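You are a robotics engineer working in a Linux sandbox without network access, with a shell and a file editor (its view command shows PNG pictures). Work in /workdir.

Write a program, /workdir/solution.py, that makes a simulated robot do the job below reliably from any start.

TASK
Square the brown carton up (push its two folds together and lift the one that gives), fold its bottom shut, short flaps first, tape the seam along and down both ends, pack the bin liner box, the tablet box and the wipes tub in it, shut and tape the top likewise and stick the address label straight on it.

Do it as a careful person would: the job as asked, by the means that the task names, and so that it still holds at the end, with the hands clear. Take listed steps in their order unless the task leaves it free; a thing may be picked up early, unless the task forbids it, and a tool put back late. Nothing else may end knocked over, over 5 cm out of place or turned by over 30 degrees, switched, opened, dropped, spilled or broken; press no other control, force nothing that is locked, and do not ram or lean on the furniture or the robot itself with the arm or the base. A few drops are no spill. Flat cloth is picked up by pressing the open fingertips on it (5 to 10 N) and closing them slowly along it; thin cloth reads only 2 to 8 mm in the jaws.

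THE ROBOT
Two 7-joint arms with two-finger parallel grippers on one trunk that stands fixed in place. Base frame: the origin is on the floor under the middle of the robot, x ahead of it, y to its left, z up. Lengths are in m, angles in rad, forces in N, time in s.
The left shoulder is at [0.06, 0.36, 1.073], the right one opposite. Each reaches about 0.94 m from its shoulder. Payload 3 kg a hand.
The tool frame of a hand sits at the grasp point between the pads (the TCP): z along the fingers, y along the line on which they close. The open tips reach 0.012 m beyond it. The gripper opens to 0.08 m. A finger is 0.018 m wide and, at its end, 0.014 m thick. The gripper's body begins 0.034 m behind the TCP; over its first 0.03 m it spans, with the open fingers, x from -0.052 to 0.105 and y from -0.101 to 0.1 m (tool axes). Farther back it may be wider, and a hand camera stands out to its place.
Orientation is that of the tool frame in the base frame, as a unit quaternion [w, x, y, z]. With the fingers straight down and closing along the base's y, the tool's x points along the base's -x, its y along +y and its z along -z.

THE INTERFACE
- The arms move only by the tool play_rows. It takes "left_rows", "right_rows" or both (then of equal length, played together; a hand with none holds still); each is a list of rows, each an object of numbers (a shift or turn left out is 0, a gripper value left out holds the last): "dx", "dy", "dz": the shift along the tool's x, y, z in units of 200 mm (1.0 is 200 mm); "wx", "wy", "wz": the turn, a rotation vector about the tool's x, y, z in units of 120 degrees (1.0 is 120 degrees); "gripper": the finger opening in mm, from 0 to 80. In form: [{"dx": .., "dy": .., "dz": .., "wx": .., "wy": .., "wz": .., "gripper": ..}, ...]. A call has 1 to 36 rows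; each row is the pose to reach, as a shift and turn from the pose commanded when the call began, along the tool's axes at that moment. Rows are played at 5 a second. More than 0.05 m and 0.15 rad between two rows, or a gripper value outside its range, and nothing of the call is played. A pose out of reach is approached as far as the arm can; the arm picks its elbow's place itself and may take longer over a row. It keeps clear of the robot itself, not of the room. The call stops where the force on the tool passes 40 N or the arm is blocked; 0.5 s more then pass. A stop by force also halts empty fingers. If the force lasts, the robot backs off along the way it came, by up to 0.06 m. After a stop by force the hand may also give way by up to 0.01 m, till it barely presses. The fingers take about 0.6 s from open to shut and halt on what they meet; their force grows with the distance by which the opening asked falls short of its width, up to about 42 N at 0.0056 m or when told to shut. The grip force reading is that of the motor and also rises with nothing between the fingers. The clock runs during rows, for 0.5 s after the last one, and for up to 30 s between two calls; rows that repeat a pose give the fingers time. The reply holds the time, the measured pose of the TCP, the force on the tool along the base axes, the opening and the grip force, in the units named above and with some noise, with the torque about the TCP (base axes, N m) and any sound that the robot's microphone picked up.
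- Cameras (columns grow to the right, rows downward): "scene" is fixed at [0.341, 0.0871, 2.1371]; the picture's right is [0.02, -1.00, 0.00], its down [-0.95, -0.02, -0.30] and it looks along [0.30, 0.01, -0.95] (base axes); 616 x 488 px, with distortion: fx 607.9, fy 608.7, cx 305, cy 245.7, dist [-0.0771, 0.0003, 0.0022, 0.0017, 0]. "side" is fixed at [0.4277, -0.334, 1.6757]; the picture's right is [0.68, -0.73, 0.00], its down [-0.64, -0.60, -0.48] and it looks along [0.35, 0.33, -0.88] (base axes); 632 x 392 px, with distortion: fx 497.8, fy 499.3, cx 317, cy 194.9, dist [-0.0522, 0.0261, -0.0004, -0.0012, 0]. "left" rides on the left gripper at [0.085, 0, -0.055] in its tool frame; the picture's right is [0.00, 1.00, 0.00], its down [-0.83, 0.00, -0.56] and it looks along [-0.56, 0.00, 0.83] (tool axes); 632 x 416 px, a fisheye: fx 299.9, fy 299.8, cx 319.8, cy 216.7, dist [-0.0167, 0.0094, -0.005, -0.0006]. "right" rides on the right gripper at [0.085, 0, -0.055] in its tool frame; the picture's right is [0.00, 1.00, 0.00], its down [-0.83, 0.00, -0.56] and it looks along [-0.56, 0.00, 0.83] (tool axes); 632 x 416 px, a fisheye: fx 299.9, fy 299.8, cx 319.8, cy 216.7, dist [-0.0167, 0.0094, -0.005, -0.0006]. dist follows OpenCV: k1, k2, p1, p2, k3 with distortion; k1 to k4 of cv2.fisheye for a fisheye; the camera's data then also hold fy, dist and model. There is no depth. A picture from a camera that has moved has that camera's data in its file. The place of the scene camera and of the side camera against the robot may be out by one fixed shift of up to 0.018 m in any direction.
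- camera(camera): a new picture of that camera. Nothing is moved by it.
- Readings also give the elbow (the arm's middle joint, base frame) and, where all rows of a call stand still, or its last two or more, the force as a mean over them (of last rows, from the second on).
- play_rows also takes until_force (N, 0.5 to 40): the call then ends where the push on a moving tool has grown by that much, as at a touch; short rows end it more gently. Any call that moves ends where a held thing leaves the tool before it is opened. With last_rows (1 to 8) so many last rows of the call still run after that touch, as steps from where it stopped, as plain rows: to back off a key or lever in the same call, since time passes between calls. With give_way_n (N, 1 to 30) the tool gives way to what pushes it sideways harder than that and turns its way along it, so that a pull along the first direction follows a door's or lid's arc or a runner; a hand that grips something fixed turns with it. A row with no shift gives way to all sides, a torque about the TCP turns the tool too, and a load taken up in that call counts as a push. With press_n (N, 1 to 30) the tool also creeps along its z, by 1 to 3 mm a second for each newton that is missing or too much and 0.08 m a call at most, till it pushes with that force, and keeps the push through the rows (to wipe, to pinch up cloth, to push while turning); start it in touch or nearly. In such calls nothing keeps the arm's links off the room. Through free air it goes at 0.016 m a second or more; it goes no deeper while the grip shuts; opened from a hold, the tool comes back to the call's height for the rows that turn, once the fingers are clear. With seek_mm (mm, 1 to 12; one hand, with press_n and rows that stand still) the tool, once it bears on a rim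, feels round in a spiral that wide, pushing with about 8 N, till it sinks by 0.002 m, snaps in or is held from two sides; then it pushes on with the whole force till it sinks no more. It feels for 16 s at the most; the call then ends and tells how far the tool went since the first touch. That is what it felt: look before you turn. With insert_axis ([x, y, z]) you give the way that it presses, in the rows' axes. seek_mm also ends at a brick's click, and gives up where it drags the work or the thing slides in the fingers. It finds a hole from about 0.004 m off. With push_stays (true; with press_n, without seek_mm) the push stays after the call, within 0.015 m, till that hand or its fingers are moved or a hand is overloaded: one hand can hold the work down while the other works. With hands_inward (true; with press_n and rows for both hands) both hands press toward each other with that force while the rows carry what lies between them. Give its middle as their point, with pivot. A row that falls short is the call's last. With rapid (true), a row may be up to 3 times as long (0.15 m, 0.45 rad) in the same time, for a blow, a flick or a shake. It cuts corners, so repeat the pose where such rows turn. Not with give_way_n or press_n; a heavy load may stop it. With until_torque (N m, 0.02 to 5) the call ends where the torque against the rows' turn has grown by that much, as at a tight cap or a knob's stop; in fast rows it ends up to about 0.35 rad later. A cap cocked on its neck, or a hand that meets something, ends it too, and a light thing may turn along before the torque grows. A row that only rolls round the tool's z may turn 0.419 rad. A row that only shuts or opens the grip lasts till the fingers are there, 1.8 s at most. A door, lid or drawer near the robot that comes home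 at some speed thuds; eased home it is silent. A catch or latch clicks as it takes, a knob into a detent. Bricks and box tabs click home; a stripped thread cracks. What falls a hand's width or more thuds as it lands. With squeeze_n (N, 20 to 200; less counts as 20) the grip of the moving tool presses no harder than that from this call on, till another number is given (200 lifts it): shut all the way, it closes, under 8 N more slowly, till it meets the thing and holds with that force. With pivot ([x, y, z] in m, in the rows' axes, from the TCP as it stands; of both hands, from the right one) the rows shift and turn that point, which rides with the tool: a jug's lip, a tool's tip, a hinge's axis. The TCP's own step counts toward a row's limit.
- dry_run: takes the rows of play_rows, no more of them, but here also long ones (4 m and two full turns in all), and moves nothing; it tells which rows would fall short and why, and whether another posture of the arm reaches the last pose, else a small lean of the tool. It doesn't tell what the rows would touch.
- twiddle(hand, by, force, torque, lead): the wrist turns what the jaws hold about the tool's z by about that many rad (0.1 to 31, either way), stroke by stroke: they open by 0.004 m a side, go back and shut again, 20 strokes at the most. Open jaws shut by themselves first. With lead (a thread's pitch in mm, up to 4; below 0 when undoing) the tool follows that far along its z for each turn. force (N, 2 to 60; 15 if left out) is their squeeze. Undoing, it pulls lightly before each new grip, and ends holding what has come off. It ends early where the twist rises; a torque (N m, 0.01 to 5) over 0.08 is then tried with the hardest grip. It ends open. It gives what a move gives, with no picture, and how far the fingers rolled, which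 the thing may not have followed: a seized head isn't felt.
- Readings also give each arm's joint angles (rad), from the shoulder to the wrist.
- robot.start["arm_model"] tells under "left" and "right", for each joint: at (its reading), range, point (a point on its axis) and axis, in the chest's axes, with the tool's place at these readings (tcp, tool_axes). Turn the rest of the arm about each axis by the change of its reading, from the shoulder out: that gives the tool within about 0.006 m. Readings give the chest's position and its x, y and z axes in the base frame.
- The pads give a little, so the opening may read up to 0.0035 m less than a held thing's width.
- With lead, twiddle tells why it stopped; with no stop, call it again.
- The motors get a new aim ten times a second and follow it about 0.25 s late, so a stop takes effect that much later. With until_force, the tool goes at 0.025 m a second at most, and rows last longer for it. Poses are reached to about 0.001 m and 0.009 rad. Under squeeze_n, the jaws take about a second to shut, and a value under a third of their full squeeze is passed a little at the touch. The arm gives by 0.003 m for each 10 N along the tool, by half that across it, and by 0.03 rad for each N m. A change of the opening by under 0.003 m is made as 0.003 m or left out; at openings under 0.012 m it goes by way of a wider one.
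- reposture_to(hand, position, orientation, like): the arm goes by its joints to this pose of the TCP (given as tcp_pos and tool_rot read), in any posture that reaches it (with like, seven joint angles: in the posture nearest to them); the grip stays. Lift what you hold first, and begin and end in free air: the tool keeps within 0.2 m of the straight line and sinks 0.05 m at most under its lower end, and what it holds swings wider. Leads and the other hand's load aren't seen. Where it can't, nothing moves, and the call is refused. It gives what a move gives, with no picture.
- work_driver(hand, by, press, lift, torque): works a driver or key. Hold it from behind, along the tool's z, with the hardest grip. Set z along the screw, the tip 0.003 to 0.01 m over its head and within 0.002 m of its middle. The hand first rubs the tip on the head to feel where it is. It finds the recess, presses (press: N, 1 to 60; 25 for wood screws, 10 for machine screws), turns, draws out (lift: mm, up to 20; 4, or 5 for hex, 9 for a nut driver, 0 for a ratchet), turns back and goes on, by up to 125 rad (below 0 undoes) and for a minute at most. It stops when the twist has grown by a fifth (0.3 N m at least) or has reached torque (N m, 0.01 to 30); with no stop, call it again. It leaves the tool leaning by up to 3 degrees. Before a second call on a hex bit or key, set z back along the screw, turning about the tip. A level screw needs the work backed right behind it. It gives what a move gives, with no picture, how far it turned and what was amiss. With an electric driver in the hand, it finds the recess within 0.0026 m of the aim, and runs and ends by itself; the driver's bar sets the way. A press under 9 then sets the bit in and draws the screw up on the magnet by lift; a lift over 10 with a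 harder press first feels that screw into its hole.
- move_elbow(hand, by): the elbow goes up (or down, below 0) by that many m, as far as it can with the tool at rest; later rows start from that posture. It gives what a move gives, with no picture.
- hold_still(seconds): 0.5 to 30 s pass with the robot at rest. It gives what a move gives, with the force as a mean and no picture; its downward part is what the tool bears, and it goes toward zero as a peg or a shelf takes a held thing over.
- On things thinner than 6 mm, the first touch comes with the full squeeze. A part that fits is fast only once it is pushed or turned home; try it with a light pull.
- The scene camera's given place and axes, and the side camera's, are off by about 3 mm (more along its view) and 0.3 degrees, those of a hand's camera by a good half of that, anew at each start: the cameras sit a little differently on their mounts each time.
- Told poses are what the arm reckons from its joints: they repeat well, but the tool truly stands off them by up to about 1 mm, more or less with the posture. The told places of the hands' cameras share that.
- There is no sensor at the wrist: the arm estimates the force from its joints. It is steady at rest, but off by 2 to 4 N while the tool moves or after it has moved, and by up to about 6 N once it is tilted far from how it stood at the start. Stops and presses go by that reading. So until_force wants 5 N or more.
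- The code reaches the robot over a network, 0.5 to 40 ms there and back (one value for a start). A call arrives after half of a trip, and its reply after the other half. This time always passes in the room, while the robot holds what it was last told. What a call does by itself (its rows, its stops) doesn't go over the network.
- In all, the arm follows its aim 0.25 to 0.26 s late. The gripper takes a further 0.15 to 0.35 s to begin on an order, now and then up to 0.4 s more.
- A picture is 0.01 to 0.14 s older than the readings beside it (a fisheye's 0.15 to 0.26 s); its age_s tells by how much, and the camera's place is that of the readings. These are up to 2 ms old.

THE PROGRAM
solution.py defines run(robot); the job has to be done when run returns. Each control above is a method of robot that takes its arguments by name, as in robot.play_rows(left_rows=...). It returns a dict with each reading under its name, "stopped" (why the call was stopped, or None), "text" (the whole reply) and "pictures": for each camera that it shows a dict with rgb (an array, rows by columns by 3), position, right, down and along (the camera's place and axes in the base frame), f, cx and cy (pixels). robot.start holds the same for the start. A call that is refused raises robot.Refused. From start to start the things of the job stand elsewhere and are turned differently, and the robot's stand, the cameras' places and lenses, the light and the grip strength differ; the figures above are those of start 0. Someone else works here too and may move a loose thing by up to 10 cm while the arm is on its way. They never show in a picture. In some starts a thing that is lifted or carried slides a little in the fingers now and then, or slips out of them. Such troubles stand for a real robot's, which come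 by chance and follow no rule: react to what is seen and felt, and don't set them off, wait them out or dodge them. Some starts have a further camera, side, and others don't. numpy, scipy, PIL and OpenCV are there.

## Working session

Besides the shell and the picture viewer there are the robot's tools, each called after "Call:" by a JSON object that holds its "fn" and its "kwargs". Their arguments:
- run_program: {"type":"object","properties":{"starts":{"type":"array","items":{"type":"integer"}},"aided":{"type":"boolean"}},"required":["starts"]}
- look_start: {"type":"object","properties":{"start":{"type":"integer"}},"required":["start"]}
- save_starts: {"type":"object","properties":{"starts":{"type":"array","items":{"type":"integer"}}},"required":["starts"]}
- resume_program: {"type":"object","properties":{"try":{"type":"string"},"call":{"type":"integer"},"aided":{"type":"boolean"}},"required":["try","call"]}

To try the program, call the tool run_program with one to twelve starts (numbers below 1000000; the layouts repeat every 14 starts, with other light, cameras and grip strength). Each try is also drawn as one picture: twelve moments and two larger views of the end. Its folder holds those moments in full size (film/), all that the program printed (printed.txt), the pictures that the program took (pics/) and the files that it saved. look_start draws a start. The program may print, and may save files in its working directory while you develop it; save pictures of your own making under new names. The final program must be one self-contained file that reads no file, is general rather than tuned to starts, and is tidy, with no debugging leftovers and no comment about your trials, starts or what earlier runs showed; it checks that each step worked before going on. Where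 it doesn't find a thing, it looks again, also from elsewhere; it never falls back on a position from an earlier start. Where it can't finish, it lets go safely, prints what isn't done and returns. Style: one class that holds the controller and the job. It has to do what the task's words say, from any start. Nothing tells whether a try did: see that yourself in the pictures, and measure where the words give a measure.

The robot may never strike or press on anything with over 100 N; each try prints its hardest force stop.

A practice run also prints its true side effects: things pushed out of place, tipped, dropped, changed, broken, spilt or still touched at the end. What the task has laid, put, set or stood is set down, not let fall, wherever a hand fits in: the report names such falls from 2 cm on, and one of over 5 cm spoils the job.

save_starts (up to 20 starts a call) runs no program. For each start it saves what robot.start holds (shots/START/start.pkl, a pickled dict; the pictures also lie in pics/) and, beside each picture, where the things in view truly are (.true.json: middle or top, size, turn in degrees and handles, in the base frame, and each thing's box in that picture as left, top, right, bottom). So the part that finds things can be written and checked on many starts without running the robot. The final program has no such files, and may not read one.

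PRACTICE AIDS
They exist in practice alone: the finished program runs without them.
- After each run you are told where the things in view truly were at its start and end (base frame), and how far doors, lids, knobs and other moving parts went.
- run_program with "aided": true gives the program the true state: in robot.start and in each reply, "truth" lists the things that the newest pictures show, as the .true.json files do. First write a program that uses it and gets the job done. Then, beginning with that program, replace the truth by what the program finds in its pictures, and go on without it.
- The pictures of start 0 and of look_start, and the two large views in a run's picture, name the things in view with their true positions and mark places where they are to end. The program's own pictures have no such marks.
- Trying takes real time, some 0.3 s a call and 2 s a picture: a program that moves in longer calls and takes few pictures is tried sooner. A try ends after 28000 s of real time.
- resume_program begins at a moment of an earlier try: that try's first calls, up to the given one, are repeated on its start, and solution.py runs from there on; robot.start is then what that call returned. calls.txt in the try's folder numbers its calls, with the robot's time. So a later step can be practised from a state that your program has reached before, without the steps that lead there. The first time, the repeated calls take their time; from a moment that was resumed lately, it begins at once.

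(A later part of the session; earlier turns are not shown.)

```bash
cd /workdir; cat dev/p/b_ctl.py dev/p/z_run.py
```

```text
class CartonPacker:
    """The controller of both arms and the job that they do."""

    def __init__(self, robot):
        self.robot = robot
        self.state = dict(robot.start)
        self.aim = {hand: self.pose(hand) for hand in SIDE}
        self.mounts = {hand: np.zeros(6) for hand in SIDE}
        self.places = {}
        self.carton = np.array([0.68, -0.04, -90, 2])
        self.top = TABLE + 0.01
        self.bench = None
        self.hold = GUN_HOLD
        self.gun_home = None
        self.strip_whole = False
        self.put_down = None

    # The arms

    def pose(self, hand):
        w, x, y, z = self.state[hand + "_tool_rot"]
        return np.array(self.state[hand + "_tcp_pos"]), Rotation.from_quat([x, y, z, w]).as_matrix()

    def force(self, hand):
        return np.array(self.state[hand + "_force"])

    def opening(self, hand):
        return self.state[hand + "_gripper_width"]

    def in_step(self, paths, step, swing):
        """Cut the hands' paths into rows such that the hands pass their n-th poses together."""
        count = max(map(len, paths.values()))
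        ways = {hand: np.array([np.r_[position, split(hand, axes)]
                                for position, axes in [self.aim[hand], *path] + path[-1:] * (count - len(path))])
                for hand, path in paths.items()}
        legs = np.diff(list(ways.values()), axis=1)
        needed = np.maximum(np.linalg.norm(legs[..., :3], axis=2) / step,
                            (np.linalg.norm(legs[..., 3:5], axis=2) + np.abs(legs[..., 5])) / swing)
        stages = np.concatenate([np.linspace(i, i + 1, int(n) + 2)[1:] for i, n in enumerate(needed.max(0))])
        rows = {hand: np.column_stack([np.interp(stages, range(count + 1), c) for c in way.T]) for hand, way in ways.items()}
        return {hand: [(row[:3], join(row[3:])) for row in rows[hand]] for hand in paths}

    def row(self, hand, pose, grip):
        position, axes = self.aim[hand]
        numbers = np.r_[axes.T @ (pose[0] - position) / 0.2,
                        Rotation.from_matrix(axes.T @ pose[1]).as_rotvec(degrees=True) / 120]
        row = dict(zip(("dx", "dy", "dz", "wx", "wy", "wz"), numbers.tolist()))
        return row if grip is None else {**row, "gripper": float(np.clip(grip * 1000, 0, 80))}

    def play(self, paths, grips=None, step=0.045, swing=8.0, **options):
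        """Lead the hands through their lists of poses. Tells whether a touch that was asked for ended it."""
        poses = self.in_step(paths, step, swing)
        for first in range(0, max(map(len, poses.values())), 36):
            part = {hand: poses[hand][first:first + 36] for hand in poses}
            rows = {hand + "_rows": [self.row(hand, pose, (grips or {}).get(hand)) for pose in part[hand]] for hand in part}
            self.state.update(self.robot.play_rows(**rows, **options))
            stopped = self.state["stopped"]
            strayed = stopped or "press_n" in options or "out of reach" in self.state["text"]
            self.aim.update({hand: self.pose(hand) if strayed else part[hand][-1] for hand in part})
            if stopped and "until_force" in options:
                return True
            if stopped:
                raise RuntimeError(f"the arm was stopped: {stopped}")
        return False

    def play_both(self, moments, **options):
        return self.play({hand: [moment[hand] for moment in moments] for hand in moments[0]}, **options)

    def nudge(self, hand, by, **options):
        return self.play({hand: [shifted(self.aim[hand], by)]}, **options)

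    def jaws(self, hand, opening, **options):
        self.play({hand: [self.aim[hand]]}, {hand: opening}, **options)
        return self.opening(hand)

    def release(self, hand, opening):
        self.put_down = None
        self.jaws(hand, opening, squeeze_n=200)

    def wait(self, seconds):
        self.state.update(self.robot.hold_still(seconds=seconds))

    def settle(self, paths, grips=None, **options):
        """Go through poses in free air, come to rest, and reckon further moves from where the hands then are."""
        count = max(map(len, paths.values())) + 2
        self.play({hand: path + path[-1:] * (count - len(path)) for hand, path in paths.items()}, grips, **options)
        self.aim.update({hand: self.pose(hand) for hand in paths})
        if any(np.linalg.norm(self.aim[hand][0] - path[-1][0]) > 0.015 for hand, path in paths.items()):
            raise RuntimeError("a pose is out of reach")

    def travel(self, goals, grips=None, over=None):
        """Go up, across and down; by default high enough to pass the carton."""
        over = over or max(self.top + FLAP + 0.06, 0.93)
        lifted = lambda pose: (spot(pose[0], max(pose[0][2], over)), pose[1])
        self.settle({hand: [lifted(self.aim[hand]), lifted(goal), goal] for hand, goal in goals.items()}, grips)

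    # Looking

    def picture(self, hand):
        picture = develop(self.robot.camera(camera=hand)["pictures"][hand])
        return {**remounted(picture, self.mounts[hand]), "hand": hand}

    def pictures_from(self, goals):
        self.travel(goals, {hand: 0.08 for hand in goals})
        return [self.picture(hand) for hand in goals]

    def front_views(self, z):
        return {hand: (spot(self.carton, z) + Y * side * 0.14 - X * 0.12, DOWN) for hand, side in SIDE.items()}

    def side_views(self, z, ahead=0.0):
        return {hand: (spot(self.carton, z) + Y * side * 0.17 + X * ahead, leaning(Y * side, 15)) for hand, side in SIDE.items()}

    def match_carton(self, pictures, shape, guesses, spread):
        """Fit the carton where it is thought to be, else wherever its colour shows."""
        masks = [paint(picture, "brown") for picture in pictures]
        best = match(pictures, masks, shape, guesses, np.array(spread, float))
        middles = [point for p, m in zip(pictures, masks) for point in patches(p, m, (TABLE + self.top) / 2)[:1]]
        if best[1] > 0.8 or not middles:
            return best
        others = [np.r_[np.mean(middles, 0)[:2], guesses[0][2] + yaw, guesses[0][3:]] for yaw in (0, 25, -25, 55, -55, 90)]
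        return max(best, match(pictures, masks, shape, others, np.array(spread, float)), key=lambda result: result[1])

    def find_carton(self, shape, guesses, spread, front=False):
        for rise, ahead in ((0.16, 0), (0.18, 0.04), (0.23, -0.05)):
            z = max(self.top, 0.84) + rise
            pictures = self.pictures_from(self.front_views(z)) if front else []
            pictures += self.pictures_from(self.side_views(z, ahead))
            place, score = self.match_carton(pictures, shape, guesses, spread)
            if score > 0.72:
                self.carton = place
                return pictures
        raise RuntimeError("the carton isn't found as it should be")

    def find_tube(self, *angles):
        """Find the lying carton, opened by about one of these angles."""
        guesses = [np.r_[self.carton[:3], angle] for angle in angles]
        pictures = self.find_carton(lambda place, _: tube_shape(place), guesses, (0.05, 0.05, 20, 0.3 if angles == (2,) else 15))
        self.top = TABLE + 2 * CARD + WIDTH * sin(self.carton[3])
        return pictures

    def find_standing(self, long_flaps, short_flaps, front=False):
        """Find the standing carton, with each flap folded in by about one of these angles."""
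        guesses = [np.r_[self.carton[:4], angles] for angles in itertools.product(long_flaps, long_flaps, short_flaps, short_flaps)]
        doubts = [0.1 if flaps == (90,) else 8 for flaps in (long_flaps, long_flaps, short_flaps, short_flaps)]
        return self.find_carton(lambda place, _: carton_shape(place, self.top), guesses, (0.05, 0.05, 20, 3, *doubts), front)

    def spot_thing(self, name, picture):
        """Look for a loose thing in one picture and note its place. Tells whether it is there."""
        mask = paint(picture, TONES[name])
        guesses = [self.places[name]] if name in self.places else []
        if name == GUN:
            guesses += [np.r_[(point - heading(yaw) * ahead)[:2], yaw] for point in patches(picture, mask, 0.8)
                        for yaw in (0, 45, -45) for ahead in (0, 0.126)]
        elif name == TUB:
            guesses += [np.r_[point[:2], 0] for point in patches(picture, paint(picture, "yellow"), 0.79)]
        else:
            z = TABLE + SIZES[name][2] * (1 if name == LABEL else 0.6)
            guesses += [np.r_[point[:2], yaw] for point in patches(picture, mask, z) for yaw in (0, 45, -45, 90)]
        place, score = match([picture], [mask], lambda place, _: thing_shape(name, place), guesses, np.array([0.03, 0.03, 30]))
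        if score > 0.65:
            self.places[name] = np.r_[place[:2], wrap(place[2], 360 if name == GUN else 180)]
        return score > 0.65

    def survey(self, hand, names):
        """Find loose things on that hand's side of the table, from one place after another."""
        for x, y, z in ((0.6, 0.32, 1.1), (0.7, 0.42, 1.05), (0.66, 0.18, 1.07), (0.54, 0.3, 1.0)):
            if names:
                picture, = self.pictures_from({hand: (np.array([x, y * SIDE[hand], z]), leaning(-X, 8))})
                names = [name for name in names if not self.spot_thing(name, picture)]
        if names:
            raise RuntimeError("not found: " + ", ".join(names))

    def calibrate(self, pictures):
        """Learn how the cameras sit on their mounts from several views of the flat carton."""
        def shape(numbers, picture):
            true = remounted(picture, numbers[4:10] if picture["hand"] == LEFT else numbers[10:])
            return [picture["position"] + (corners - true["position"]) @ true["axes"].T @ picture["axes"]
                    for corners in tube_shape(numbers)]

        numbers, score = match(pictures, [paint(picture, "brown") for picture in pictures], shape,
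                               [np.r_[self.carton, np.zeros(12)]],
                               np.array([0.01, 0.01, 3, 0.3] + ([0.2] * 3 + [0.002] * 3) * 2), reach=6)
        if score > 0.85:
            self.carton = numbers[:4]
            self.mounts = {LEFT: numbers[4:10], RIGHT: numbers[10:]}
        return score > 0.85

    def slot_shade(self, pictures, yaw):
        """How bright the carton is where the slots between its flaps are if the fold towards yaw gives."""
        line = spot(self.carton, TABLE + 0.01) + np.outer(np.r_[-0.115:-0.06:8j, 0.06:0.115:8j], heading(yaw + 90))
        shades = []
        for picture in pictures:
            values = [sample(picture, line - heading(yaw) * offset)[2].mean() for offset in np.arange(0.028, 0.043, 0.001)]
            shades.append(min(values) / max(*values, 1e-3))
        return np.mean(shades)

    def find_everything(self):
        for _ in range(3):
            pictures = self.find_tube(2)
            pictures += self.pictures_from(self.front_views(1.09))
            pictures += self.pictures_from(self.side_views(0.9))
            if self.calibrate(pictures):
                break
        self.carton[2] = wrap(min(self.carton[2], self.carton[2] + 180, key=lambda yaw: self.slot_shade(pictures[:4], yaw)))
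        self.survey(LEFT, [LINER, TABLET, TUB, LABEL])
        self.survey(RIGHT, [GUN])

    # The job

    def steps(self):
        return [("finding the things", self.find_everything),
                ("making room", self.clear_bench),
                ("squaring the carton", self.square),
                ("standing it bottom up", self.stand_bottom_up),
                ("setting it straight", self.swing_to_bench),
                ("opening the long bottom flaps", self.spread_long_flaps),
                ("folding the short bottom flaps", self.fold_short_flaps),
                ("folding the long bottom flaps", self.fold_long_flaps),
                ("taping the bottom", lambda: self.tape(0.055)),
                ("turning the carton upright", self.stand_upright),
                ("setting it straight again", self.swing_to_bench),
                ("opening the long top flaps", self.spread_long_flaps),
                ("packing the goods", self.pack_goods),
                ("folding the short top flaps", self.fold_short_flaps),
                ("folding the long top flaps", self.fold_long_flaps),
                ("taping the top", lambda: self.tape(0.043)),
                ("sticking the label on", self.stick_label),
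                ("pressing the label down straight", self.press_label)]

    def let_go(self):
        """Put down what is still held, open the hands and draw them back."""
        self.aim = {hand: self.pose(hand) for hand in SIDE}
        holder = RIGHT if self.put_down == self.put_gun_back else LEFT
        moves = [self.put_down] if self.put_down and self.opening(holder) > 0.01 else []
        for hand in SIDE:
            moves.append(lambda hand=hand: self.release(hand, self.opening(hand) + 0.016))
        moves.append(lambda: self.play({hand: [shifted(pose, -pose[1][:, 2] * 0.05)] for hand, pose in self.aim.items()}, step=0.01))
        moves.append(lambda: self.travel({hand: (np.array([0.58, 0.33 * side, 1.1]), DOWN) for hand, side in SIDE.items()}, over=1.1))
        for move in moves:
            self.attempt(move)

    def attempt(self, action):
        """Gives what went wrong, or None."""
        try:
            action()
        except (RuntimeError, self.robot.Refused) as trouble:
            return trouble
        return None

    def work(self):
        steps = self.steps()
        for index, (_, step) in enumerate(steps):
            for _ in range(6):
                trouble = self.attempt(step)
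                if trouble is None:
                    break
                self.let_go()
            else:
                print(f"Given up because {trouble}. Not done: " + "; ".join(name for name, _ in steps[index:]))
                return
        print("The carton is packed, taped and labelled.")


def run(robot):
    CartonPacker(robot).work()
```

```bash
cd /workdir; cat dev/p/f_tape.py
```

```text
    # The tape

    def holding_gun(self, origin, axes):
        """The pose of the right hand that has the gun there."""
        return origin + axes @ (self.hold[0], 0, self.hold[1]), axes @ turn(Y, self.hold[2]) @ DOWN

    def gun_pose(self, rise):
        return self.holding_gun(spot(self.places[GUN], 0.779 + rise), turn(UP, self.places[GUN][2]))

    def swing_poses(self):
        """From the gun lying flat to the gun hanging head down beside the carton, all close over the table."""
        return [self.gun_pose(0.03)] + [(np.array([0.74, -0.38, 0.78 + 0.189 * sin(dive) + 0.029 * cos(dive)]),
                                         turn(UP, -90) @ turn(Y, dive + self.hold[2]) @ DOWN) for dive in range(0, 91, 15)]

    def roller_pose(self, near, up, lean=0.0):
        """The pose that has the gun's roller there, with the handle leaning towards the robot."""
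        axes = turn(self.left, -lean) @ np.column_stack([-UP, -self.near, -self.left])
        return self.holding_gun(self.on(0, near, up) - axes @ ROLLER, axes)

    def check_hold(self):
        """See how the gun has shifted in the jaws. Tells whether it can be worked with."""
        picture = self.picture(RIGHT)
        picture["free"][300:] = False
        picture["free"][350:412, 290:350] = True
        guesses = [np.r_[self.hold + change, 0, 0] for change in ((0, 0, 0), (0, 0, -10), (-0.04, 0, -5))]
        hold, score = match([picture], [paint(picture, "red")], lambda hold, _: handle_shape(hold, self.pose(RIGHT)),
                            guesses, np.array([0.01, 0.003, 6, 0.003, 1]))
        if score > 0.8:
            self.hold = np.r_[hold[0] - np.clip(hold[0] - GUN_HOLD[0], -0.003, 0.003), hold[1:3]]
        return score > 0.8

    def find_gun(self):
        """The origin and axes of the gun, however it lies."""
        pictures = []
        for x, y, twist in ((0.6, -0.44, 0), (0.72, -0.5, 60), (0.76, -0.27, 90), (0.66, -0.12, 0)):
            pictures += self.pictures_from({RIGHT: (np.array([x, y, 1.1]), turn(UP, twist) @ leaning(-X, 5))})
        place, score = match_gun(pictures)
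        if score < 0.4:
            raise RuntimeError("the tape gun isn't found")
        return gun_frame(place)

    def gun_merit(self, gun, pose, opening):
        """How well the right hand can take the fallen gun in this pose; below zero if it can't."""
        reach, lean = stretch(RIGHT, pose), np.degrees(np.arccos(-pose[1][2, 2]))
        if reach > 0.717 or lean > 70:
            return -1.0
        points = hand_points(pose, opening)
        local = (points[:len(BODY)] - gun[0]) @ gun[1]
        local[:, 2] = np.abs(local[:, 2])
        space = min(room(points, [(spot(self.carton), self.carton[2], HALF_LENGTH, HALF_WIDTH, self.top + 0.05 - TABLE)]),
                    room(local, [(X * 0.005, 0, 0.065, 0.011, 0.013), (ROLL, 0, 0.045, 0.045, 0.027)]), points[:, 2].min() - TABLE, 0.01)
        beyond = np.minimum(points[:, 0] - 0.87 - 0.34 * (points[:, 2] - TABLE), points[:, 1] + 0.27).max()
        return space / (1 + lean / 30 + 60 * max(reach - 0.69, 0) + 100 * max(beyond, 0))

    def recover_gun(self):
        """Bring a gun that has slipped out of the hand back to lie flat at its place."""
        for _ in tries("the tape gun can't be put back", 7):
            origin, axes = gun = self.find_gun()
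            grips = [((origin + axes @ grip[0], axes @ grip[1]), *rest) for grip, *rest in gun_grips(self.gun_home)]
            pose, opening, _, goal = max(grips, key=lambda grip: self.gun_merit(gun, *grip[:2]) / (1 + grip[2]))
            if self.gun_merit(gun, pose, opening) < 0:
                raise RuntimeError("the tape gun lies where it can't be taken")
            self.travel({RIGHT: shifted(pose, -pose[1][:, 2] * 0.06)}, {RIGHT: opening})
            if self.play({RIGHT: [pose]}, step=0.01, until_force=9) or self.jaws(RIGHT, 0) < 0.018:
                self.jaws(RIGHT, opening)
                self.nudge(RIGHT, -pose[1][:, 2] * 0.07, step=0.02)
                continue
            self.nudge(RIGHT, UP * 0.03, step=0.006)
            beside = pose[0][1] < self.carton[1] - 0.17
            self.travel({RIGHT: shifted(goal, UP * 0.06)}, over=pose[0][2] + 0.06 if beside else self.top + 0.17)
            self.play({RIGHT: [shifted(goal, -UP * 0.02)]}, step=0.005, until_force=8)
            self.jaws(RIGHT, opening)
            self.nudge(RIGHT, -goal[1][:, 2] * 0.09, step=0.01)
            if axes[:, 2] @ pose[1][:, 2] < -0.5:
                self.places[GUN], self.gun_home = self.gun_home, None
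                return

    def take_gun(self):
        self.gun_home = self.places[GUN]
        for _ in tries("the tape gun can't be picked up", 4):
            place, self.hold = self.places[GUN], GUN_HOLD
            picture, = self.pictures_from({RIGHT: self.gun_pose(0.14)})
            if not self.spot_thing(GUN, picture):
                self.survey(RIGHT, [GUN])
            elif np.linalg.norm((self.places[GUN] - place) * (1, 1, 0.001)) < 0.02:
                self.settle({RIGHT: [self.gun_pose(0.06)]}, {RIGHT: 0.036}, step=0.03)
                blocked = self.play({RIGHT: [self.gun_pose(0)]}, step=0.01, until_force=9)
                if not blocked and abs(self.jaws(RIGHT, 0) - 0.022) < 0.003:
                    self.gun_home, self.put_down = self.places[GUN], self.put_gun_back
                    self.settle({RIGHT: [self.gun_pose(0.005), self.gun_pose(0.015), *self.swing_poses()]})
                    return
                self.jaws(RIGHT, 0.036)

    def put_gun_back(self):
        position, axes = self.aim[RIGHT]
        offset = position - self.on(0, 0, 0)
        clear = position + unit(offset) * 0.025
        self.play({RIGHT: [(clear, axes), (clear - self.left * max(offset @ self.left + 0.14, 0), axes), *self.swing_poses()[::-1]]})
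        self.play({RIGHT: [self.gun_pose(-0.01)]}, step=0.005, until_force=9)
        self.release(RIGHT, 0.036)
        self.gun_home = None
        self.nudge(RIGHT, UP * 0.1)

    def run_roller(self, stages):
        self.play({RIGHT: [self.roller_pose(*stage) for stage in stages]})
        return self.heard()

    def heard(self):
        return self.state["text"].partition("heard:")[2].partition("\n")[0]

    def hold_flaps_shut(self):
        """Press both long flaps down at the near end, one finger on each, and see where the carton then stands."""
        def straddle(height):
            return self.on(0, 0.078, height + 0.012), facing(-UP, self.near)

        self.travel({LEFT: straddle(0.065), RIGHT: shifted(self.side_views(self.top + 0.14)[RIGHT], -Y * 0.06)}, {LEFT: 0.076})
        for angle in (45, 53, 62, 74, 94):
            self.play({LEFT: [straddle(0.06 * cos(angle) + 0.001)]}, {LEFT: WIDTH + CARD - 0.12 * sin(angle)}, step=0.01)
        place, score = self.match_carton([self.picture(hand) for hand in SIDE], lambda place, _: carton_shape(place, self.top),
                                         [np.r_[self.carton[:4], [90] * 4]], (0.01, 0.02, 4, 1, 0.1, 0.1, 0.1, 0.1))
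        if score < 0.5:
            raise RuntimeError("the flaps aren't held shut")
        self.carton = place

    def lay_strip(self, tail):
        """Run the gun up the far end, along the seam and down the near end."""
        self.hold_flaps_shut()
        self.take_gun()
        if not self.check_hold():
            raise RuntimeError("the tape gun has slipped")
        way = [shifted(self.roller_pose(-0.14, -tail, 8), -self.left * 0.14)]
        wall = [(near, -tail, 8) for near in (-0.136, -0.133, -0.127, -0.121, -0.116)]
        wall += [(-0.113 + 0.013 * t, -tail + (tail - 0.009) * t, 8) for t in np.linspace(0, 1, 9)]
        corner = [(-0.108, -0.008, 8), (-0.116, -0.004, 6), (-0.121, 0.004, 5), (-0.119, 0.014, 3), (-0.111, 0.018, 1),
                  (-0.105, 0.016), (-0.105, 0.011), (-0.105, 0.011)]
        self.play({RIGHT: way + [self.roller_pose(*stage) for stage in wall + corner]})
        stuck, sounds = self.heard().count("rip") > 1, self.heard().partition("rip")[2]
        sounds += self.run_roller([(near, 0.0115) for near in np.linspace(-0.1, -0.065, 8)])
        anchor = touching(self.on(0.052, 0.02, CARD / 2), UP, leaning(self.left, 45))
        self.nudge(LEFT, UP * 0.03)
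        self.settle({LEFT: [shifted(anchor, (self.left + UP) * 0.06), shifted(anchor, UP * 0.01)]}, {LEFT: 0})
        self.play({LEFT: [shifted(anchor, -UP * 0.006)]}, step=0.005)
        sounds += self.run_roller([(near, 0.012) for near in np.linspace(-0.06, 0.09, 20)])
        sounds += self.run_roller([(0.09 + 0.01 * t, 0.012 - 0.003 * t, 55 * t) for t in np.linspace(0, 1, 14)[1:]])
        corner = [(0.105, 0.01, 55), (0.11, 0.012, 55), (0.117, 0.017, 58), (0.126, 0.015, 64), (0.131, 0.007, 71),
                  (0.132, -0.002, 78), (0.13, -0.007, 84), (0.125, -0.007, 84)]
        sounds += self.run_roller(corner + [(0.12, up, 84) for up in np.linspace(-0.007, -tail, 10)])
        cut = self.run_roller([(0.12, -tail, lean) for lean in (77, 70, 63, 56, 50, 46, 46, 42, 42, 42)])
        self.strip_whole = stuck and "snap" not in sounds and "snap" in cut
        self.put_gun_back()
        self.nudge(LEFT, self.left * 0.03 + UP * 0.06)

    def taped(self, picture, line):
        """Whether tape lies along these points: there the colour is fuller than on the card beside them."""
        outer, *inner, other = (sample(picture, line + self.left * offset)[1] for offset in (-0.05, -0.011, 0.011, 0.05))
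        return np.mean(np.minimum(*inner) > (outer + other) / 2 + 0.07) > 0.85

    def seam_is_taped(self):
        def wall(end):
            return [self.on(0, end * HALF_LENGTH, up) for up in np.linspace(-0.035, -0.008, 10)]

        self.nudge(LEFT, self.left * 0.15)
        axes = turn(UP, self.carton[2]) @ DOWN
        near, = self.pictures_from({RIGHT: (self.on(-0.03, 0.15, 0.1), axes)})
        far, = self.pictures_from({RIGHT: (self.on(-0.05, -0.125, 0.06), turn(self.left, -20) @ turn(UP, 160) @ axes)})
        self.travel({RIGHT: self.side_views(1.08)[RIGHT]})
        seam = [self.on(0, along, CARD) for along in np.linspace(-0.105, 0.105, 30)]
        return self.taped(near, wall(1)) and self.taped(near, seam) and self.taped(far, wall(-1))

    def tape(self, tail):
        for attempt in tries("the tape doesn't lie along the seam and down both ends", 4):
            if self.gun_home is not None:
                self.recover_gun()
            self.slide_to_bench()
            if (self.strip_whole or attempt > 1) and self.seam_is_taped():
                self.strip_whole = False
                return
            self.lay_strip(tail)
```

```bash
cd /workdir; cat dev/p/c_goods.py dev/p/g_label.py
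```

```text
    # The goods

    def obstacles(self, but):
        boxes = [box for name, place in self.places.items() if name != but for box in footprints(name, place)]
        if self.top < TABLE + 0.05:
            return boxes + [(spot(self.carton), self.carton[2], (LENGTH + WIDTH) / 2, HALF_TUBE, 0.012)]
        return boxes + [(spot(self.carton), self.carton[2], HALF_LENGTH, 0.135, self.top + FLAP - TABLE)]

    def merit(self, name, place, grip):
        """How well the left hand can take a thing at that place with that grip; below zero if it can't."""
        pose = grasp_pose(name, place, grip)
        reach = max(stretch(LEFT, shifted(pose, UP * rise)) for rise in (0, 0.2))
        if reach > 0.717:
            return -1.0
        width = grip_width(name, grip)
        points = hand_points(pose, min(width + 0.024, 0.08))
        space = min(room(points, self.obstacles(name)), points[:, 2].min() - TABLE, 0.015) - 0.004
        doubt = 30 * max(reach - 0.685, 0) + abs(grip[2]) / 8 + grip[1] / 100 + 30 * abs(grip[3]) + 8 * (width > 0.07)
        return space / (1 + doubt)

    def packing_grips(self, name):
        return [(twist, PACKING[name][2], 0, 0, 0.007) for twist in range(0, 360, 30 if name == TUB else 180)]

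    def moving_grips(self, name):
        twists = range(0, 360, {TUB: 30, TABLET: 90, LINER: 180}[name])
        shifts = (0, -0.02, 0.02) if name == LINER else (0,)
        return list(itertools.product(twists, (0, 15, 30, 40, 50), (0, -12, 12), shifts, (0.005, -0.002)))

    def best_grip(self, name, place, grips):
        merit, grip = max((self.merit(name, place, grip), grip) for grip in grips)
        return grip if merit > 0 else None

    def pick(self, name, grips):
        """Take a thing with the best of these grips and lift it. Gives that grip, or None if none is free."""
        for _ in tries(f"the {name} can't be picked up", 5):
            place = self.places[name]
            grip = self.best_grip(name, place, grips)
            if grip is None:
                return None
            pose, width = grasp_pose(name, place, grip), grip_width(name, grip)
            picture, = self.pictures_from({LEFT: shifted(pose, UP * 0.07)})
            if not self.spot_thing(name, picture):
                self.survey(LEFT, [name])
                continue
            if name == TUB:
                self.places[name][2] = place[2]
            self.places[name][2] = place[2] + wrap(self.places[name][2] - place[2], 180)
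            if np.linalg.norm((self.places[name] - place) * (1, 1, 0.001)) > 0.012:
                continue
            pose = grasp_pose(name, self.places[name], grip)
            self.play({LEFT: [shifted(pose, UP * 0.045)] * 4}, {LEFT: width + 0.024})
            blocked = self.play({LEFT: [pose]}, step=0.01, until_force=9)
            if not blocked and abs(self.jaws(LEFT, 0, squeeze_n=25) - width) < 0.006:
                self.put_down = lambda: self.set_down(name, self.places[name], grip)
                self.nudge(LEFT, UP * 0.03, step=0.01)
                self.nudge(LEFT, UP * 0.1, step=0.03)
                return grip
            self.jaws(LEFT, width + 0.024)
            self.nudge(LEFT, UP * 0.08, step=0.02)

    def free_place(self, name, grip):
        """The roomiest place clear of the bench from which the thing can be packed."""
        boxes, best = self.obstacles(name), (0.0, self.places[name])
        enough = min(0.002, 0.8 * self.merit(name, self.places[name], grip))
        for place in itertools.product(np.arange(0.6, 0.81, 0.03), np.arange(self.bench + 0.32, 0.45, 0.03), range(0, 360, 30)):
            outline = lattice(*((-size / 2, size / 2) for size in SIZES[name][:2]), (0, 0)) @ turn(UP, -place[2])
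            space = min(room(outline + spot(place), boxes), 0.06) - 0.015
            worth = space / (1 + np.linalg.norm((place - self.places[name])[:2]) + abs(wrap(place[2] - self.places[name][2])) / 500)
            if worth > best[0] and self.merit(name, place, grip) > enough:
                if max(self.merit(name, place, other) for other in self.packing_grips(name)) > 0.006:
                    best = (worth, np.array(place))
        return best[1]

    def set_down(self, name, place, grip):
        pose = grasp_pose(name, place, grip)
        self.travel({LEFT: shifted(pose, UP * 0.04)})
        self.play({LEFT: [shifted(pose, -UP * 0.003)]}, step=0.003, until_force=6)
        self.release(LEFT, grip_width(name, grip) + 0.024)
        self.nudge(LEFT, UP * 0.08, step=0.02)
        self.places[name] = place

    def move_aside(self, name):
        grip = self.pick(name, self.moving_grips(name))
        if grip is None:
            raise RuntimeError(f"there is no room to take the {name}")
        self.set_down(name, self.free_place(name, grip), grip)

    def packing_pose(self, name, share, rise):
        """The pose with the thing this high over its place, and this share of the way from the carton's middle."""
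        left, near, lean, tilt, edge, floor = PACKING[name]
        tilted = turn(self.left, tilt * share)
        position = self.on(left, near * share - edge, rise - floor) + tilted @ (self.near * edge + UP * (SIZES[name][2] - 0.007))
        return position, tilted @ leaning(self.left, lean, -1)

    def is_packed(self, name):
        """Look into the carton for a thing, lying below the rim."""
        picture, = self.pictures_from({LEFT: self.packing_pose(TABLET, 0, 0.23)})
        mask = np.uint8(paint(picture, "pale" if name == TUB else TONES[name]) & picture["free"])
        rows, columns = np.nonzero(cv2.erode(mask, np.ones((15, 15) if name == TUB else (3, 3))))
        seen = (ground(picture, np.column_stack([columns, rows]), self.top) - spot(self.carton)) @ turn(UP, self.carton[2])
        return np.sum((np.abs(seen[:, 0]) < LENGTH / 2) & (np.abs(seen[:, 1]) < WIDTH / 2)) > 150

    def pack(self, name):
        for _ in tries(f"the {name} can't be taken as the carton needs it"):
            grip = self.pick(name, self.packing_grips(name))
            if grip is not None:
                break
            self.move_aside(name)
        above, final = self.packing_pose(name, 0, 0.2), self.packing_pose(name, 1, 0)
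        self.travel({LEFT: shifted(above, self.left * 0.25)})
        self.settle({LEFT: [above]})
        way = [(0, 0.06), *((share, 0.06 - 0.052 * share) for share in np.linspace(0, 1, 9)[1:])]
        if not self.play({LEFT: [self.packing_pose(name, *stage) for stage in way]}, step=0.01, until_force=10):
            self.play({LEFT: [final]}, step=0.003, until_force=6)
        if self.aim[LEFT][0][2] > final[0][2] + 0.025:
            raise RuntimeError(f"the {name} doesn't go into the carton")
        self.release(LEFT, grip_width(name, grip) + 0.012)
        way = [(1, 0.025), *((share, 0.09 - 0.065 * share) for share in np.linspace(1, 0, 7)[1:]), (0, 0.21)]
        self.play({LEFT: [self.packing_pose(name, *stage) for stage in way]}, step=0.03)

    def pack_goods(self):
        self.find_standing((-42,), (0,))
        self.travel({RIGHT: (np.array([0.6, -0.42, 1.05]), DOWN)})
        for name in (LINER, TABLET, TUB):
            for _ in tries(f"the {name} isn't in the carton"):
                if name not in self.places or self.is_packed(name):
                    break
                self.nudge(LEFT, self.left * 0.25)
                self.pack(name)
            self.places.pop(name, None)
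        self.nudge(LEFT, self.left * 0.25)

    # The label

    def take_label(self):
        """Pinch the end that stands out over the feeder and peel the label off."""
        for _ in tries("the label can't be taken", 4):
            place = self.places[LABEL]
            ahead = heading(place[2])
            picture, = self.pictures_from({LEFT: (spot(place, 0.96) - ahead * 0.12, leaning(-ahead, 15))})
            if not self.spot_thing(LABEL, picture):
                self.survey(LEFT, [LABEL])
                continue
            ahead = heading(self.places[LABEL][2])
            tips = spot(self.places[LABEL], TABLE + SIZES[LABEL][2]) - ahead * 0.044
            self.travel({LEFT: label_pose(tips - ahead * 0.04, ahead, 40)}, {LEFT: 0.03}, over=0.93)
            self.play({LEFT: [label_pose(tips, ahead, 40), label_pose(tips + UP * 0.009, ahead, 40)]}, step=0.008)
            self.jaws(LEFT, 0)
            self.nudge(LEFT, UP * 0.1, step=0.006)
            if self.opening(LEFT) > 0.0001:
                return

    def stick_label(self):
        """Let the hanging end of the label down on the left flap and lower the rest after it."""
        self.find_standing((90,), (90,))
        self.take_label()
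        ahead, end = -self.near, self.on(0.037, -0.052, 0.002)
        self.travel({LEFT: label_pose(end - ahead * 0.077 + UP * 0.09, ahead, 30)}, over=self.top + 0.13)
        self.wait(1)
        stages = ((0.077, 0.064, 30), (0.086, 0.05, 38), (0.092, 0.038, 48), (0.094, 0.03, 55))
        self.play({LEFT: [label_pose(end - ahead * back + UP * up, ahead, pitch) for back, up, pitch in stages]}, step=0.004, swing=3)
        self.jaws(LEFT, 0.014)
        self.nudge(LEFT, UP * 0.02 - ahead * 0.03, step=0.004)
        self.find_label()

    def find_label(self):
        """The place of the label on the carton."""
        def shape(place, _):
            return [corners + UP * (self.top + CARD / 2 - TABLE - SIZES[LABEL][2]) for corners in thing_shape(LABEL, place)]

        pictures, masks = self.find_standing((90,), (90,)), []
        lid = [block(self.on(0, 0, CARD / 2), self.near * LENGTH, self.left * WIDTH, UP * 0.001)]
        for picture in pictures:
            pixels = np.argwhere(np.ones_like(picture["free"]))[:, ::-1]
            inside = miss(picture, rays(picture, pixels), lid).reshape(picture["free"].shape) < 0
            masks.append(filled(paint(picture, "pale") & inside, 300))
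        guess = np.r_[self.on(0.037, 0, 0)[:2], self.carton[2]]
        place, score = match(pictures, masks, shape, [guess], np.array([0.03, 0.03, 20]))
        if score < 0.6:
            raise RuntimeError("the label isn't on the carton")
        return place

    def press_label(self):
        place = self.find_label()
        along = heading(place[2])
        middle, axes = spot(place, self.top), facing(-UP, -along)
        self.travel({LEFT: (middle + along * 0.045 + UP * 0.04, axes), RIGHT: shifted(self.aim[RIGHT], -Y * 0.15)}, {LEFT: 0.03})
        for ahead in np.linspace(0.045, -0.045, 4):
            self.play({LEFT: [(middle + along * ahead + UP * up, axes) for up in (0.025, 0.016, 0.012, 0.009, 0.009, 0.009)]})
            self.nudge(LEFT, UP * 0.016)
        if abs(self.find_label()[2] - self.carton[2]) > 6:
            raise RuntimeError("the label is askew")
```

```bash
cd /workdir; cat dev/p/d_square.py dev/p/e_flaps.py
```

```text
    # Squaring and turning the carton

    def clear_bench(self):
        """Choose where to work, clear of the tape gun, and move the goods that are in the way there."""
        across = -Y * np.sign(sin(-self.carton[2]))
        middle = spot((BENCH_X, 0))
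        fold = middle - across * (LENGTH + WIDTH) / 2
        poses = [backstop_pose(fold - across * 0.008, across, 2), backstop_pose(fold + across * 0.065, across, 58, 0.0238),
                 hook_pose(fold + across * 0.008, across, 2), hook_pose(fold + across * 0.08, across, 20),
                 *clasp_poses(middle + UP * 0.052, Y, HALF_WIDTH + 0.025, -35, 46).values()]
        swept = np.vstack([hand_points(pose, 0.08) for pose in poses]
                          + [middle + lattice((-HALF_TUBE, HALF_TUBE), (-0.185, 0.185), (0, 0))])

        def lack(name, y):
            return max(0.012 - room(swept + Y * y, footprints(name, self.places[name])), 0)

        def cost(y):
            return 1000 * lack(GUN, y) + sum(lack(name, y) > 0 for name in PACKING) + 25 * abs(y + 0.06)

        self.bench = min(np.arange(-0.11, 0.001, 0.005), key=cost)
        for name in (TUB, TABLET, LINER):
            if lack(name, self.bench) > 0:
                self.move_aside(name)

    def drag_to_bench(self):
        """Slide the flat carton under the fingertips of one hand till it lies straight at the bench."""
        for attempt in tries("the flat carton can't be slid into place", 6):
            self.find_tube(2)
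            offset, twist = spot((BENCH_X - 0.005, self.bench)) - spot(self.carton), wrap(90 - self.carton[2], 180)
            if np.linalg.norm(offset) < 0.006 + 0.001 * attempt and abs(twist) < 2 + 0.5 * attempt:
                return
            twist += np.clip(twist, -2, 2) * (np.linalg.norm(offset) < 0.02)
            hand, other = (LEFT, RIGHT) if self.carton[1] + offset[1] / 2 > -0.02 else (RIGHT, LEFT)
            axes = turn(UP, -twist) @ DOWN
            lever = turn(UP, -twist) @ (-0.03, 0.05 * SIDE[hand], 0)
            start = spot(self.carton, TABLE + 0.034) + lever
            self.travel({hand: (start, axes), other: shifted(self.aim[other], Y * SIDE[other] * 0.12)})
            self.nudge(hand, -UP * 0.02, step=0.003, until_force=6)
            start = spot(start, self.aim[hand][0][2])
            way = [(start + offset * t + turn(UP, twist * t) @ lever - lever, turn(UP, twist * t) @ axes) for t in (0.35, 0.7, 1.07)]
            self.play({hand: way}, step=0.012, swing=4, press_n=5)
            self.nudge(hand, UP * 0.06)

    def lift_fold(self, back, hook, fold, across, start):
        """Push the two folds together, raise the one that gives and carry the carton a little way with it."""
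        def both(stop_at, hook_at, angle):
            climb = np.interp(angle, (24, 60), (0, 0.004)) * (UP + across * cos(angle) / sin(angle))
            return {back: backstop_pose(fold + across * stop_at + climb, across, np.interp(angle, (24, 72), (2, 46))),
                    hook: hook_pose(fold + across * hook_at, across, angle)}

        self.travel({hand: shifted(pose, UP * 0.02) for hand, pose in both(-0.008, 0.008, start).items()}, {back: 0.04, hook: 0.08})
        self.play_both([both(-0.008, 0.008, start)], step=0.01)
        rest, closed, wanted = self.force(hook) - self.force(back), 0.0, np.interp(start, (6, 18, 30), (28, 6, 1))
        for _ in tries("the folds can't be pushed together", 8):
            self.play_both([both(closed, -closed, start)] * 2)
            push = (self.force(hook) - self.force(back) - rest) @ across / 2
            if push > wanted:
                break
            closed += np.clip((wanted + 3 - push) * 0.0005, 0.001, 0.008)

        def stroke(angle, shift):
            inward = closed + 0.0005 * (min(np.interp(angle, (6, 18, 30), (push, 9, 2)), push) - push)
            return both(shift + inward, shift - inward, angle)

        carry = (spot((0, self.bench)) - spot((0, fold[1]))) @ across - 0.105
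        self.play_both([stroke(angle, carry * np.interp(angle, (34, 64), (0, 1))) for angle in np.r_[3, 4.5, 6:74:2] if angle > start])
        self.play_both([stroke(angle, carry) for angle in range(70, 22, -4)] + [both(carry - 0.006, carry + 0.002, 20)])
        return fold + across * carry

    def push_over(self, back, hook, fold, across, start):
        """Bend the walls well past square and hold them there, so that they spring back to square."""
        def both(angle):
            reach = min(((height - CARD) * cos(angle) - CARD) / sin(angle) + behind for height, behind in ((0.0085, 0.0095), (0.0238, 0)))
            return {back: backstop_pose(fold + across * (0.001 + reach), across, 58, 0.0238),
                    hook: hook_pose(fold, across, angle, np.interp(angle, (20, 60, 86, 100, 120), (0, 0.001, 0.009, 0.008, 0.001)))}

        self.settle({back: [backstop_pose(fold - across * 0.015, across, 2), backstop_pose(fold - across * 0.012, across, 58, 0.0238)]},
                    step=0.01, swing=7)
        self.play_both([both(start)], step=0.008)
        self.play_both([both(angle) for angle in np.arange(start, 87, 3)])
        self.play({back: [shifted(self.aim[back], UP * up - across * out) for up, out in ((0.005, 0.02), (0.16, 0.04))]}, step=0.035)
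        self.play({hook: [both(angle)[hook] for angle in np.linspace(90, 134, 12)]})
        self.wait(25)
        self.play({hook: [hook_pose(fold, across, angle) for angle in np.linspace(130, 100, 10)]
                   + [hook_pose(fold + across * 0.01 * i, across, 100, -0.003 * i) for i in range(1, 8)]})

    def square(self):
        for _ in tries("the carton doesn't stay square", 4):
            self.find_tube(90, 2, 20, 45, 70)
            if abs(self.carton[3] - 90) < 8:
                return
            if self.carton[3] < 6:
                self.drag_to_bench()
            across, angle = heading(self.carton[2]), self.carton[3]
            back, hook = (LEFT, RIGHT) if across[1] < 0 else (RIGHT, LEFT)
            fold = spot(self.carton) - across * (LENGTH + WIDTH * cos(angle)) / 2
            if angle < 30:
                fold, angle = self.lift_fold(back, hook, fold, across, angle), 20
            else:
                self.travel({back: backstop_pose(fold - across * 0.015, across, 2),
                             hook: hook_pose(fold + across * 0.012, across, angle)}, {back: 0.04, hook: 0.08})
            self.push_over(back, hook, fold, across, min(angle, 84))
            self.carton[:2], self.top = (fold + across * LENGTH / 2)[:2], TABLE + WIDTH + 2 * CARD

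    def roll(self, yaw, half_span, lean, half, grip, way, goal):
        """Take the carton between both hands and roll it a quarter turn onto the goal.

        It rolls away from the robot if way is 1, towards it if way is -1, and only slides if way is 0.
        The hands face each other along yaw. half holds half the carton's depth and height before the roll,
        grip where the hands take it: ahead of its middle and above the table.
        """
        def clasp(share, gap, rise=0.0, pitch=None):
            axis, angle = heading(yaw + (90 - yaw) * share), way * 90 * share
            height = TABLE + rise * abs(way) + half @ (abs(sin(angle)), cos(angle))
            middle = spot(self.carton[:2] + (goal - self.carton[:2]) * share, height)
            middle += turn(axis, angle) @ (np.cross(axis, UP) * grip[0] + UP * (grip[1] - half[1]))
            return clasp_poses(middle, axis, half_span + gap, 10 + angle - 45 * way if pitch is None else pitch, lean)

        half, goal = np.array(half), np.array(goal)
        if self.aim[LEFT][0][2] > self.top + 0.1:
            self.travel(clasp(0, 0.025), {LEFT: 0.05, RIGHT: 0.05}, over=self.top + 0.12)
        else:
            self.settle({hand: [clasp(0, 0.025, pitch=pitch)[hand] for pitch in range(-35, 56, 15)] for hand in SIDE}, step=0.025)
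        rest = self.force(LEFT) - self.force(RIGHT)
        self.play_both([clasp(0, -0.005)], step=0.008)
        if (self.force(LEFT) - self.force(RIGHT) - rest) @ heading(yaw) / 2 < 4:
            raise RuntimeError("the carton isn't between the hands")
        self.play_both([clasp(0, -0.005, 0.01)] + [clasp(share, -0.005, 0.02) for share in np.linspace(0, 1, 17)])
        self.play_both([clasp(1, -0.005, 0.001)], step=0.006)
        self.play_both([clasp(1, 0.025)], step=0.008)
        self.carton[:2] = goal

    def slide_to_bench(self):
        """Bring the shut carton back to the bench if it has wandered off."""
        goal = (BENCH_X, self.bench)
        for _ in tries("the carton can't be slid into place"):
            self.find_standing((52, 90), (90,))
            if np.linalg.norm(self.carton[:2] - goal) < 0.022 and abs(self.carton[2]) < 6:
                return
            self.roll(self.carton[2] + 90, HALF_WIDTH, 46, (0, 0), (0, self.top - TABLE - 0.04), 0, goal)
            self.carton[2] = 0

    def swing_to_bench(self):
        """Carry the open carton by a long flap till it stands at the bench with its seam pointing ahead."""
        def pinch(place, rise):
            return spot(place, self.top + 0.066 + rise) - heading(place[2] + 90) * (WIDTH + CARD) / 2, turn(UP, place[2]) @ DOWN

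        goal = np.array([BENCH_X, self.bench, 0])
        for _ in tries("the carton can't be set straight", 4):
            self.find_standing((0,), (0,))
            start = np.r_[self.carton[:2], wrap(self.carton[2] + 45, 180) - 45]
            if np.linalg.norm((start - goal)[:2]) < 0.012 and abs(start[2]) < 4:
                self.carton[2] = start[2]
                return
            self.travel({RIGHT: pinch(start, 0.05), LEFT: shifted(self.aim[LEFT], Y * 0.15)}, {RIGHT: 0.04})
            self.play({RIGHT: [pinch(start, 0)]}, step=0.02)
            if self.jaws(RIGHT, 0) > 0.0005:
                self.play({RIGHT: [pinch(start + (goal - start) * share, 0.02) for share in np.linspace(0, 1, 16)]}, step=0.01)
                self.play({RIGHT: [pinch(goal, 0)]}, step=0.005)
                self.carton[:3] = goal
            self.jaws(RIGHT, 0.03)

    def stand_bottom_up(self):
        self.find_tube(90)
        way = -np.sign(sin(self.carton[2]))
        self.roll(wrap(self.carton[2] - 90, 180) + 90, HALF_LENGTH, 42, (HALF_TUBE, HALF_WIDTH), (0, 0.11), way, (BENCH_X - 0.012, self.bench))
        self.carton, self.top = np.r_[self.carton[:2], -90, 0], TABLE + WALL + FLAP - 0.0005

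    def stand_upright(self):
        self.find_standing((90,), (90,))
        half, goal = (self.top - TABLE + CARD / 2) / 2, (BENCH_X, self.bench)
        self.roll(self.carton[2] + 90, HALF_WIDTH, 46, (HALF_LENGTH, half), (0, 0.125), -1, goal)
        self.roll(90, HALF_WIDTH, 46, (half, HALF_LENGTH), (-0.021, HALF_LENGTH), -1, goal)
        self.carton, self.top = np.r_[goal, 0, -self.carton[3]], TABLE + WALL + 0.0015

    # The flaps

    @property
    def left(self):
        return heading(self.carton[2] + 90)

    @property
    def near(self):
        return -heading(self.carton[2])

    def on(self, left, near, up):
        """A point counted from the middle of the standing carton's rim."""
        return spot(self.carton, self.top + up) + self.left * left + self.near * near

    def on_long_flap(self, side, angle, radius, face, axes, gap=0.0):
        """The pose that touches the outer (face 1) or inner (face -1) face of a long flap folded in by this angle."""
        out = self.left * side
        normal = face * (out * cos(angle) + UP * sin(angle))
        point = self.on(side * (WIDTH + CARD) / 2, 0, 0) + (UP * cos(angle) - out * sin(angle)) * radius
        return touching(point + normal * (CARD / 2 + gap), normal, axes)

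    def spread_long_flaps(self):
        """Bend both long flaps outward, out of the way of the short ones and of the goods, and take out any shear."""
        def both(angle, slide, gap=0.0):
            return {hand: shifted(self.on_long_flap(side, angle, 0.051, -1, leaning(self.left * side, 8), gap), self.near * side * slide)
                    for hand, side in SIDE.items()}

        for _ in tries("the long flaps don't stay open", 4):
            self.find_standing((0, -42), (0,), front=True)
            if max(self.carton[4:6]) < -28:
                return
            start, slide = min(max(self.carton[4:6]), 2), -0.09 * sin(self.carton[3]) * (self.top > TABLE + WIDTH)
            self.travel(both(start, 0, 0.012), {LEFT: 0, RIGHT: 0})
            self.play_both([both(angle, 0) for angle in np.linspace(start, -77, 12)] + [both(-77, slide * t) for t in (0.3, 0.6, 1)])
            self.wait(8)
            self.play_both([both(angle, slide) for angle in np.linspace(-68, -28, 4)])

    def crease_pose(self, end, angle, rise=0.0):
        """The shut fingertips bear on the free edge of the near (end 1) or far (end -1) short flap.

        They stand askew to the edge, so that it can't slip in between them.
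        """
        lean, sunk = (np.interp(angle, (25, 60), limits) for limits in ((26, 16), (0.008, 0.005)))
        height = FLAP * cos(angle) + CARD / 2 * sin(angle) + 0.014 * np.tan(np.radians(max(angle - 90, 0))) - sunk
        edge = self.on(-0.012, end * ((LENGTH + CARD) / 2 - FLAP * sin(angle)), height + rise)
        return held_at(edge, leaning(heading(-104), lean, -1), (-0.009, 0, 0.012))

    def fold_short_flaps(self):
        for _ in tries("the short flaps don't stay down", 6):
            self.find_standing((-42,), (62, 0))
            if min(self.carton[6:8]) > 40:
                return
            end, start = (-1, self.carton[6]) if self.carton[6] <= 40 else (1, self.carton[7])
            self.travel({RIGHT: self.crease_pose(end, start, 0.01), LEFT: shifted(self.aim[LEFT], self.left * 0.1)},
                        {RIGHT: 0}, over=self.top + FLAP + 0.05)
            self.play({RIGHT: [self.crease_pose(end, angle) for angle in np.r_[start, start, np.linspace(start, 108, 22)]]})
            self.wait(8)
            self.play({RIGHT: [self.crease_pose(end, angle) for angle in np.linspace(100, 50, 5)]})

    def push_pose(self, hand, angle, gap=0.0):
        if hand == LEFT:
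            axes = leaning(self.left, np.interp(angle, (-30, 60, 90), (75, 70, 52)))
            return self.on_long_flap(1, angle, np.interp(angle, (-15, 40), (0.071, 0.055)), 1, axes, gap)
        return self.on_long_flap(-1, angle, 0.058, 1, leaning(-self.left, np.interp(angle, (-40, 20), (60, 42)), -1), gap)

    def fold_long_flaps(self):
        """Hold both short flaps flat with the right hand, fold the left long flap on them, then the right one."""
        def hold(height):
            return held_at(self.on(-0.02, 0, height), leaning(-self.left, 28, -1), (-0.009, 0, 0.012))

        def push(hand, first, last, count):
            self.play({hand: [self.push_pose(hand, angle) for angle in np.linspace(first, last, count)]})

        def outside(hand):
            return shifted(self.push_pose(hand, -40, 0.02), self.left * SIDE[hand] * 0.035)

        self.find_standing((-42, 52), (62,))
        self.travel({LEFT: outside(LEFT), RIGHT: hold(0.045)}, {LEFT: 0, RIGHT: 0.08})
        self.play({LEFT: [self.push_pose(LEFT, -40, 0.012)], RIGHT: [hold(-0.011)]}, step=0.008)
        push(LEFT, -40, 70, 25)
        position, axes = shifted(self.aim[RIGHT], UP * 0.02)
        self.play({RIGHT: [(position, axes), (position - axes[:, 2] * 0.09, axes)]}, step=0.035)
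        push(LEFT, 75, 94, 5)
        self.travel({RIGHT: outside(RIGHT)}, {RIGHT: 0}, over=self.top + FLAP + 0.04)
        self.play({RIGHT: [self.push_pose(RIGHT, -40, 0.012)]}, step=0.02)
        push(RIGHT, -40, 92, 20)
        self.wait(8)
        self.play({hand: [self.push_pose(hand, angle) for angle in np.linspace(86, 40, 6)] for hand in SIDE})
        self.play({hand: [shifted(self.aim[hand], UP * 0.07 + self.left * side * 0.08)] for hand, side in SIDE.items()})
        self.find_standing((52, -30), (90,))
        if min(self.carton[4:6]) < 35:
            raise RuntimeError("the long flaps don't stay down")
```

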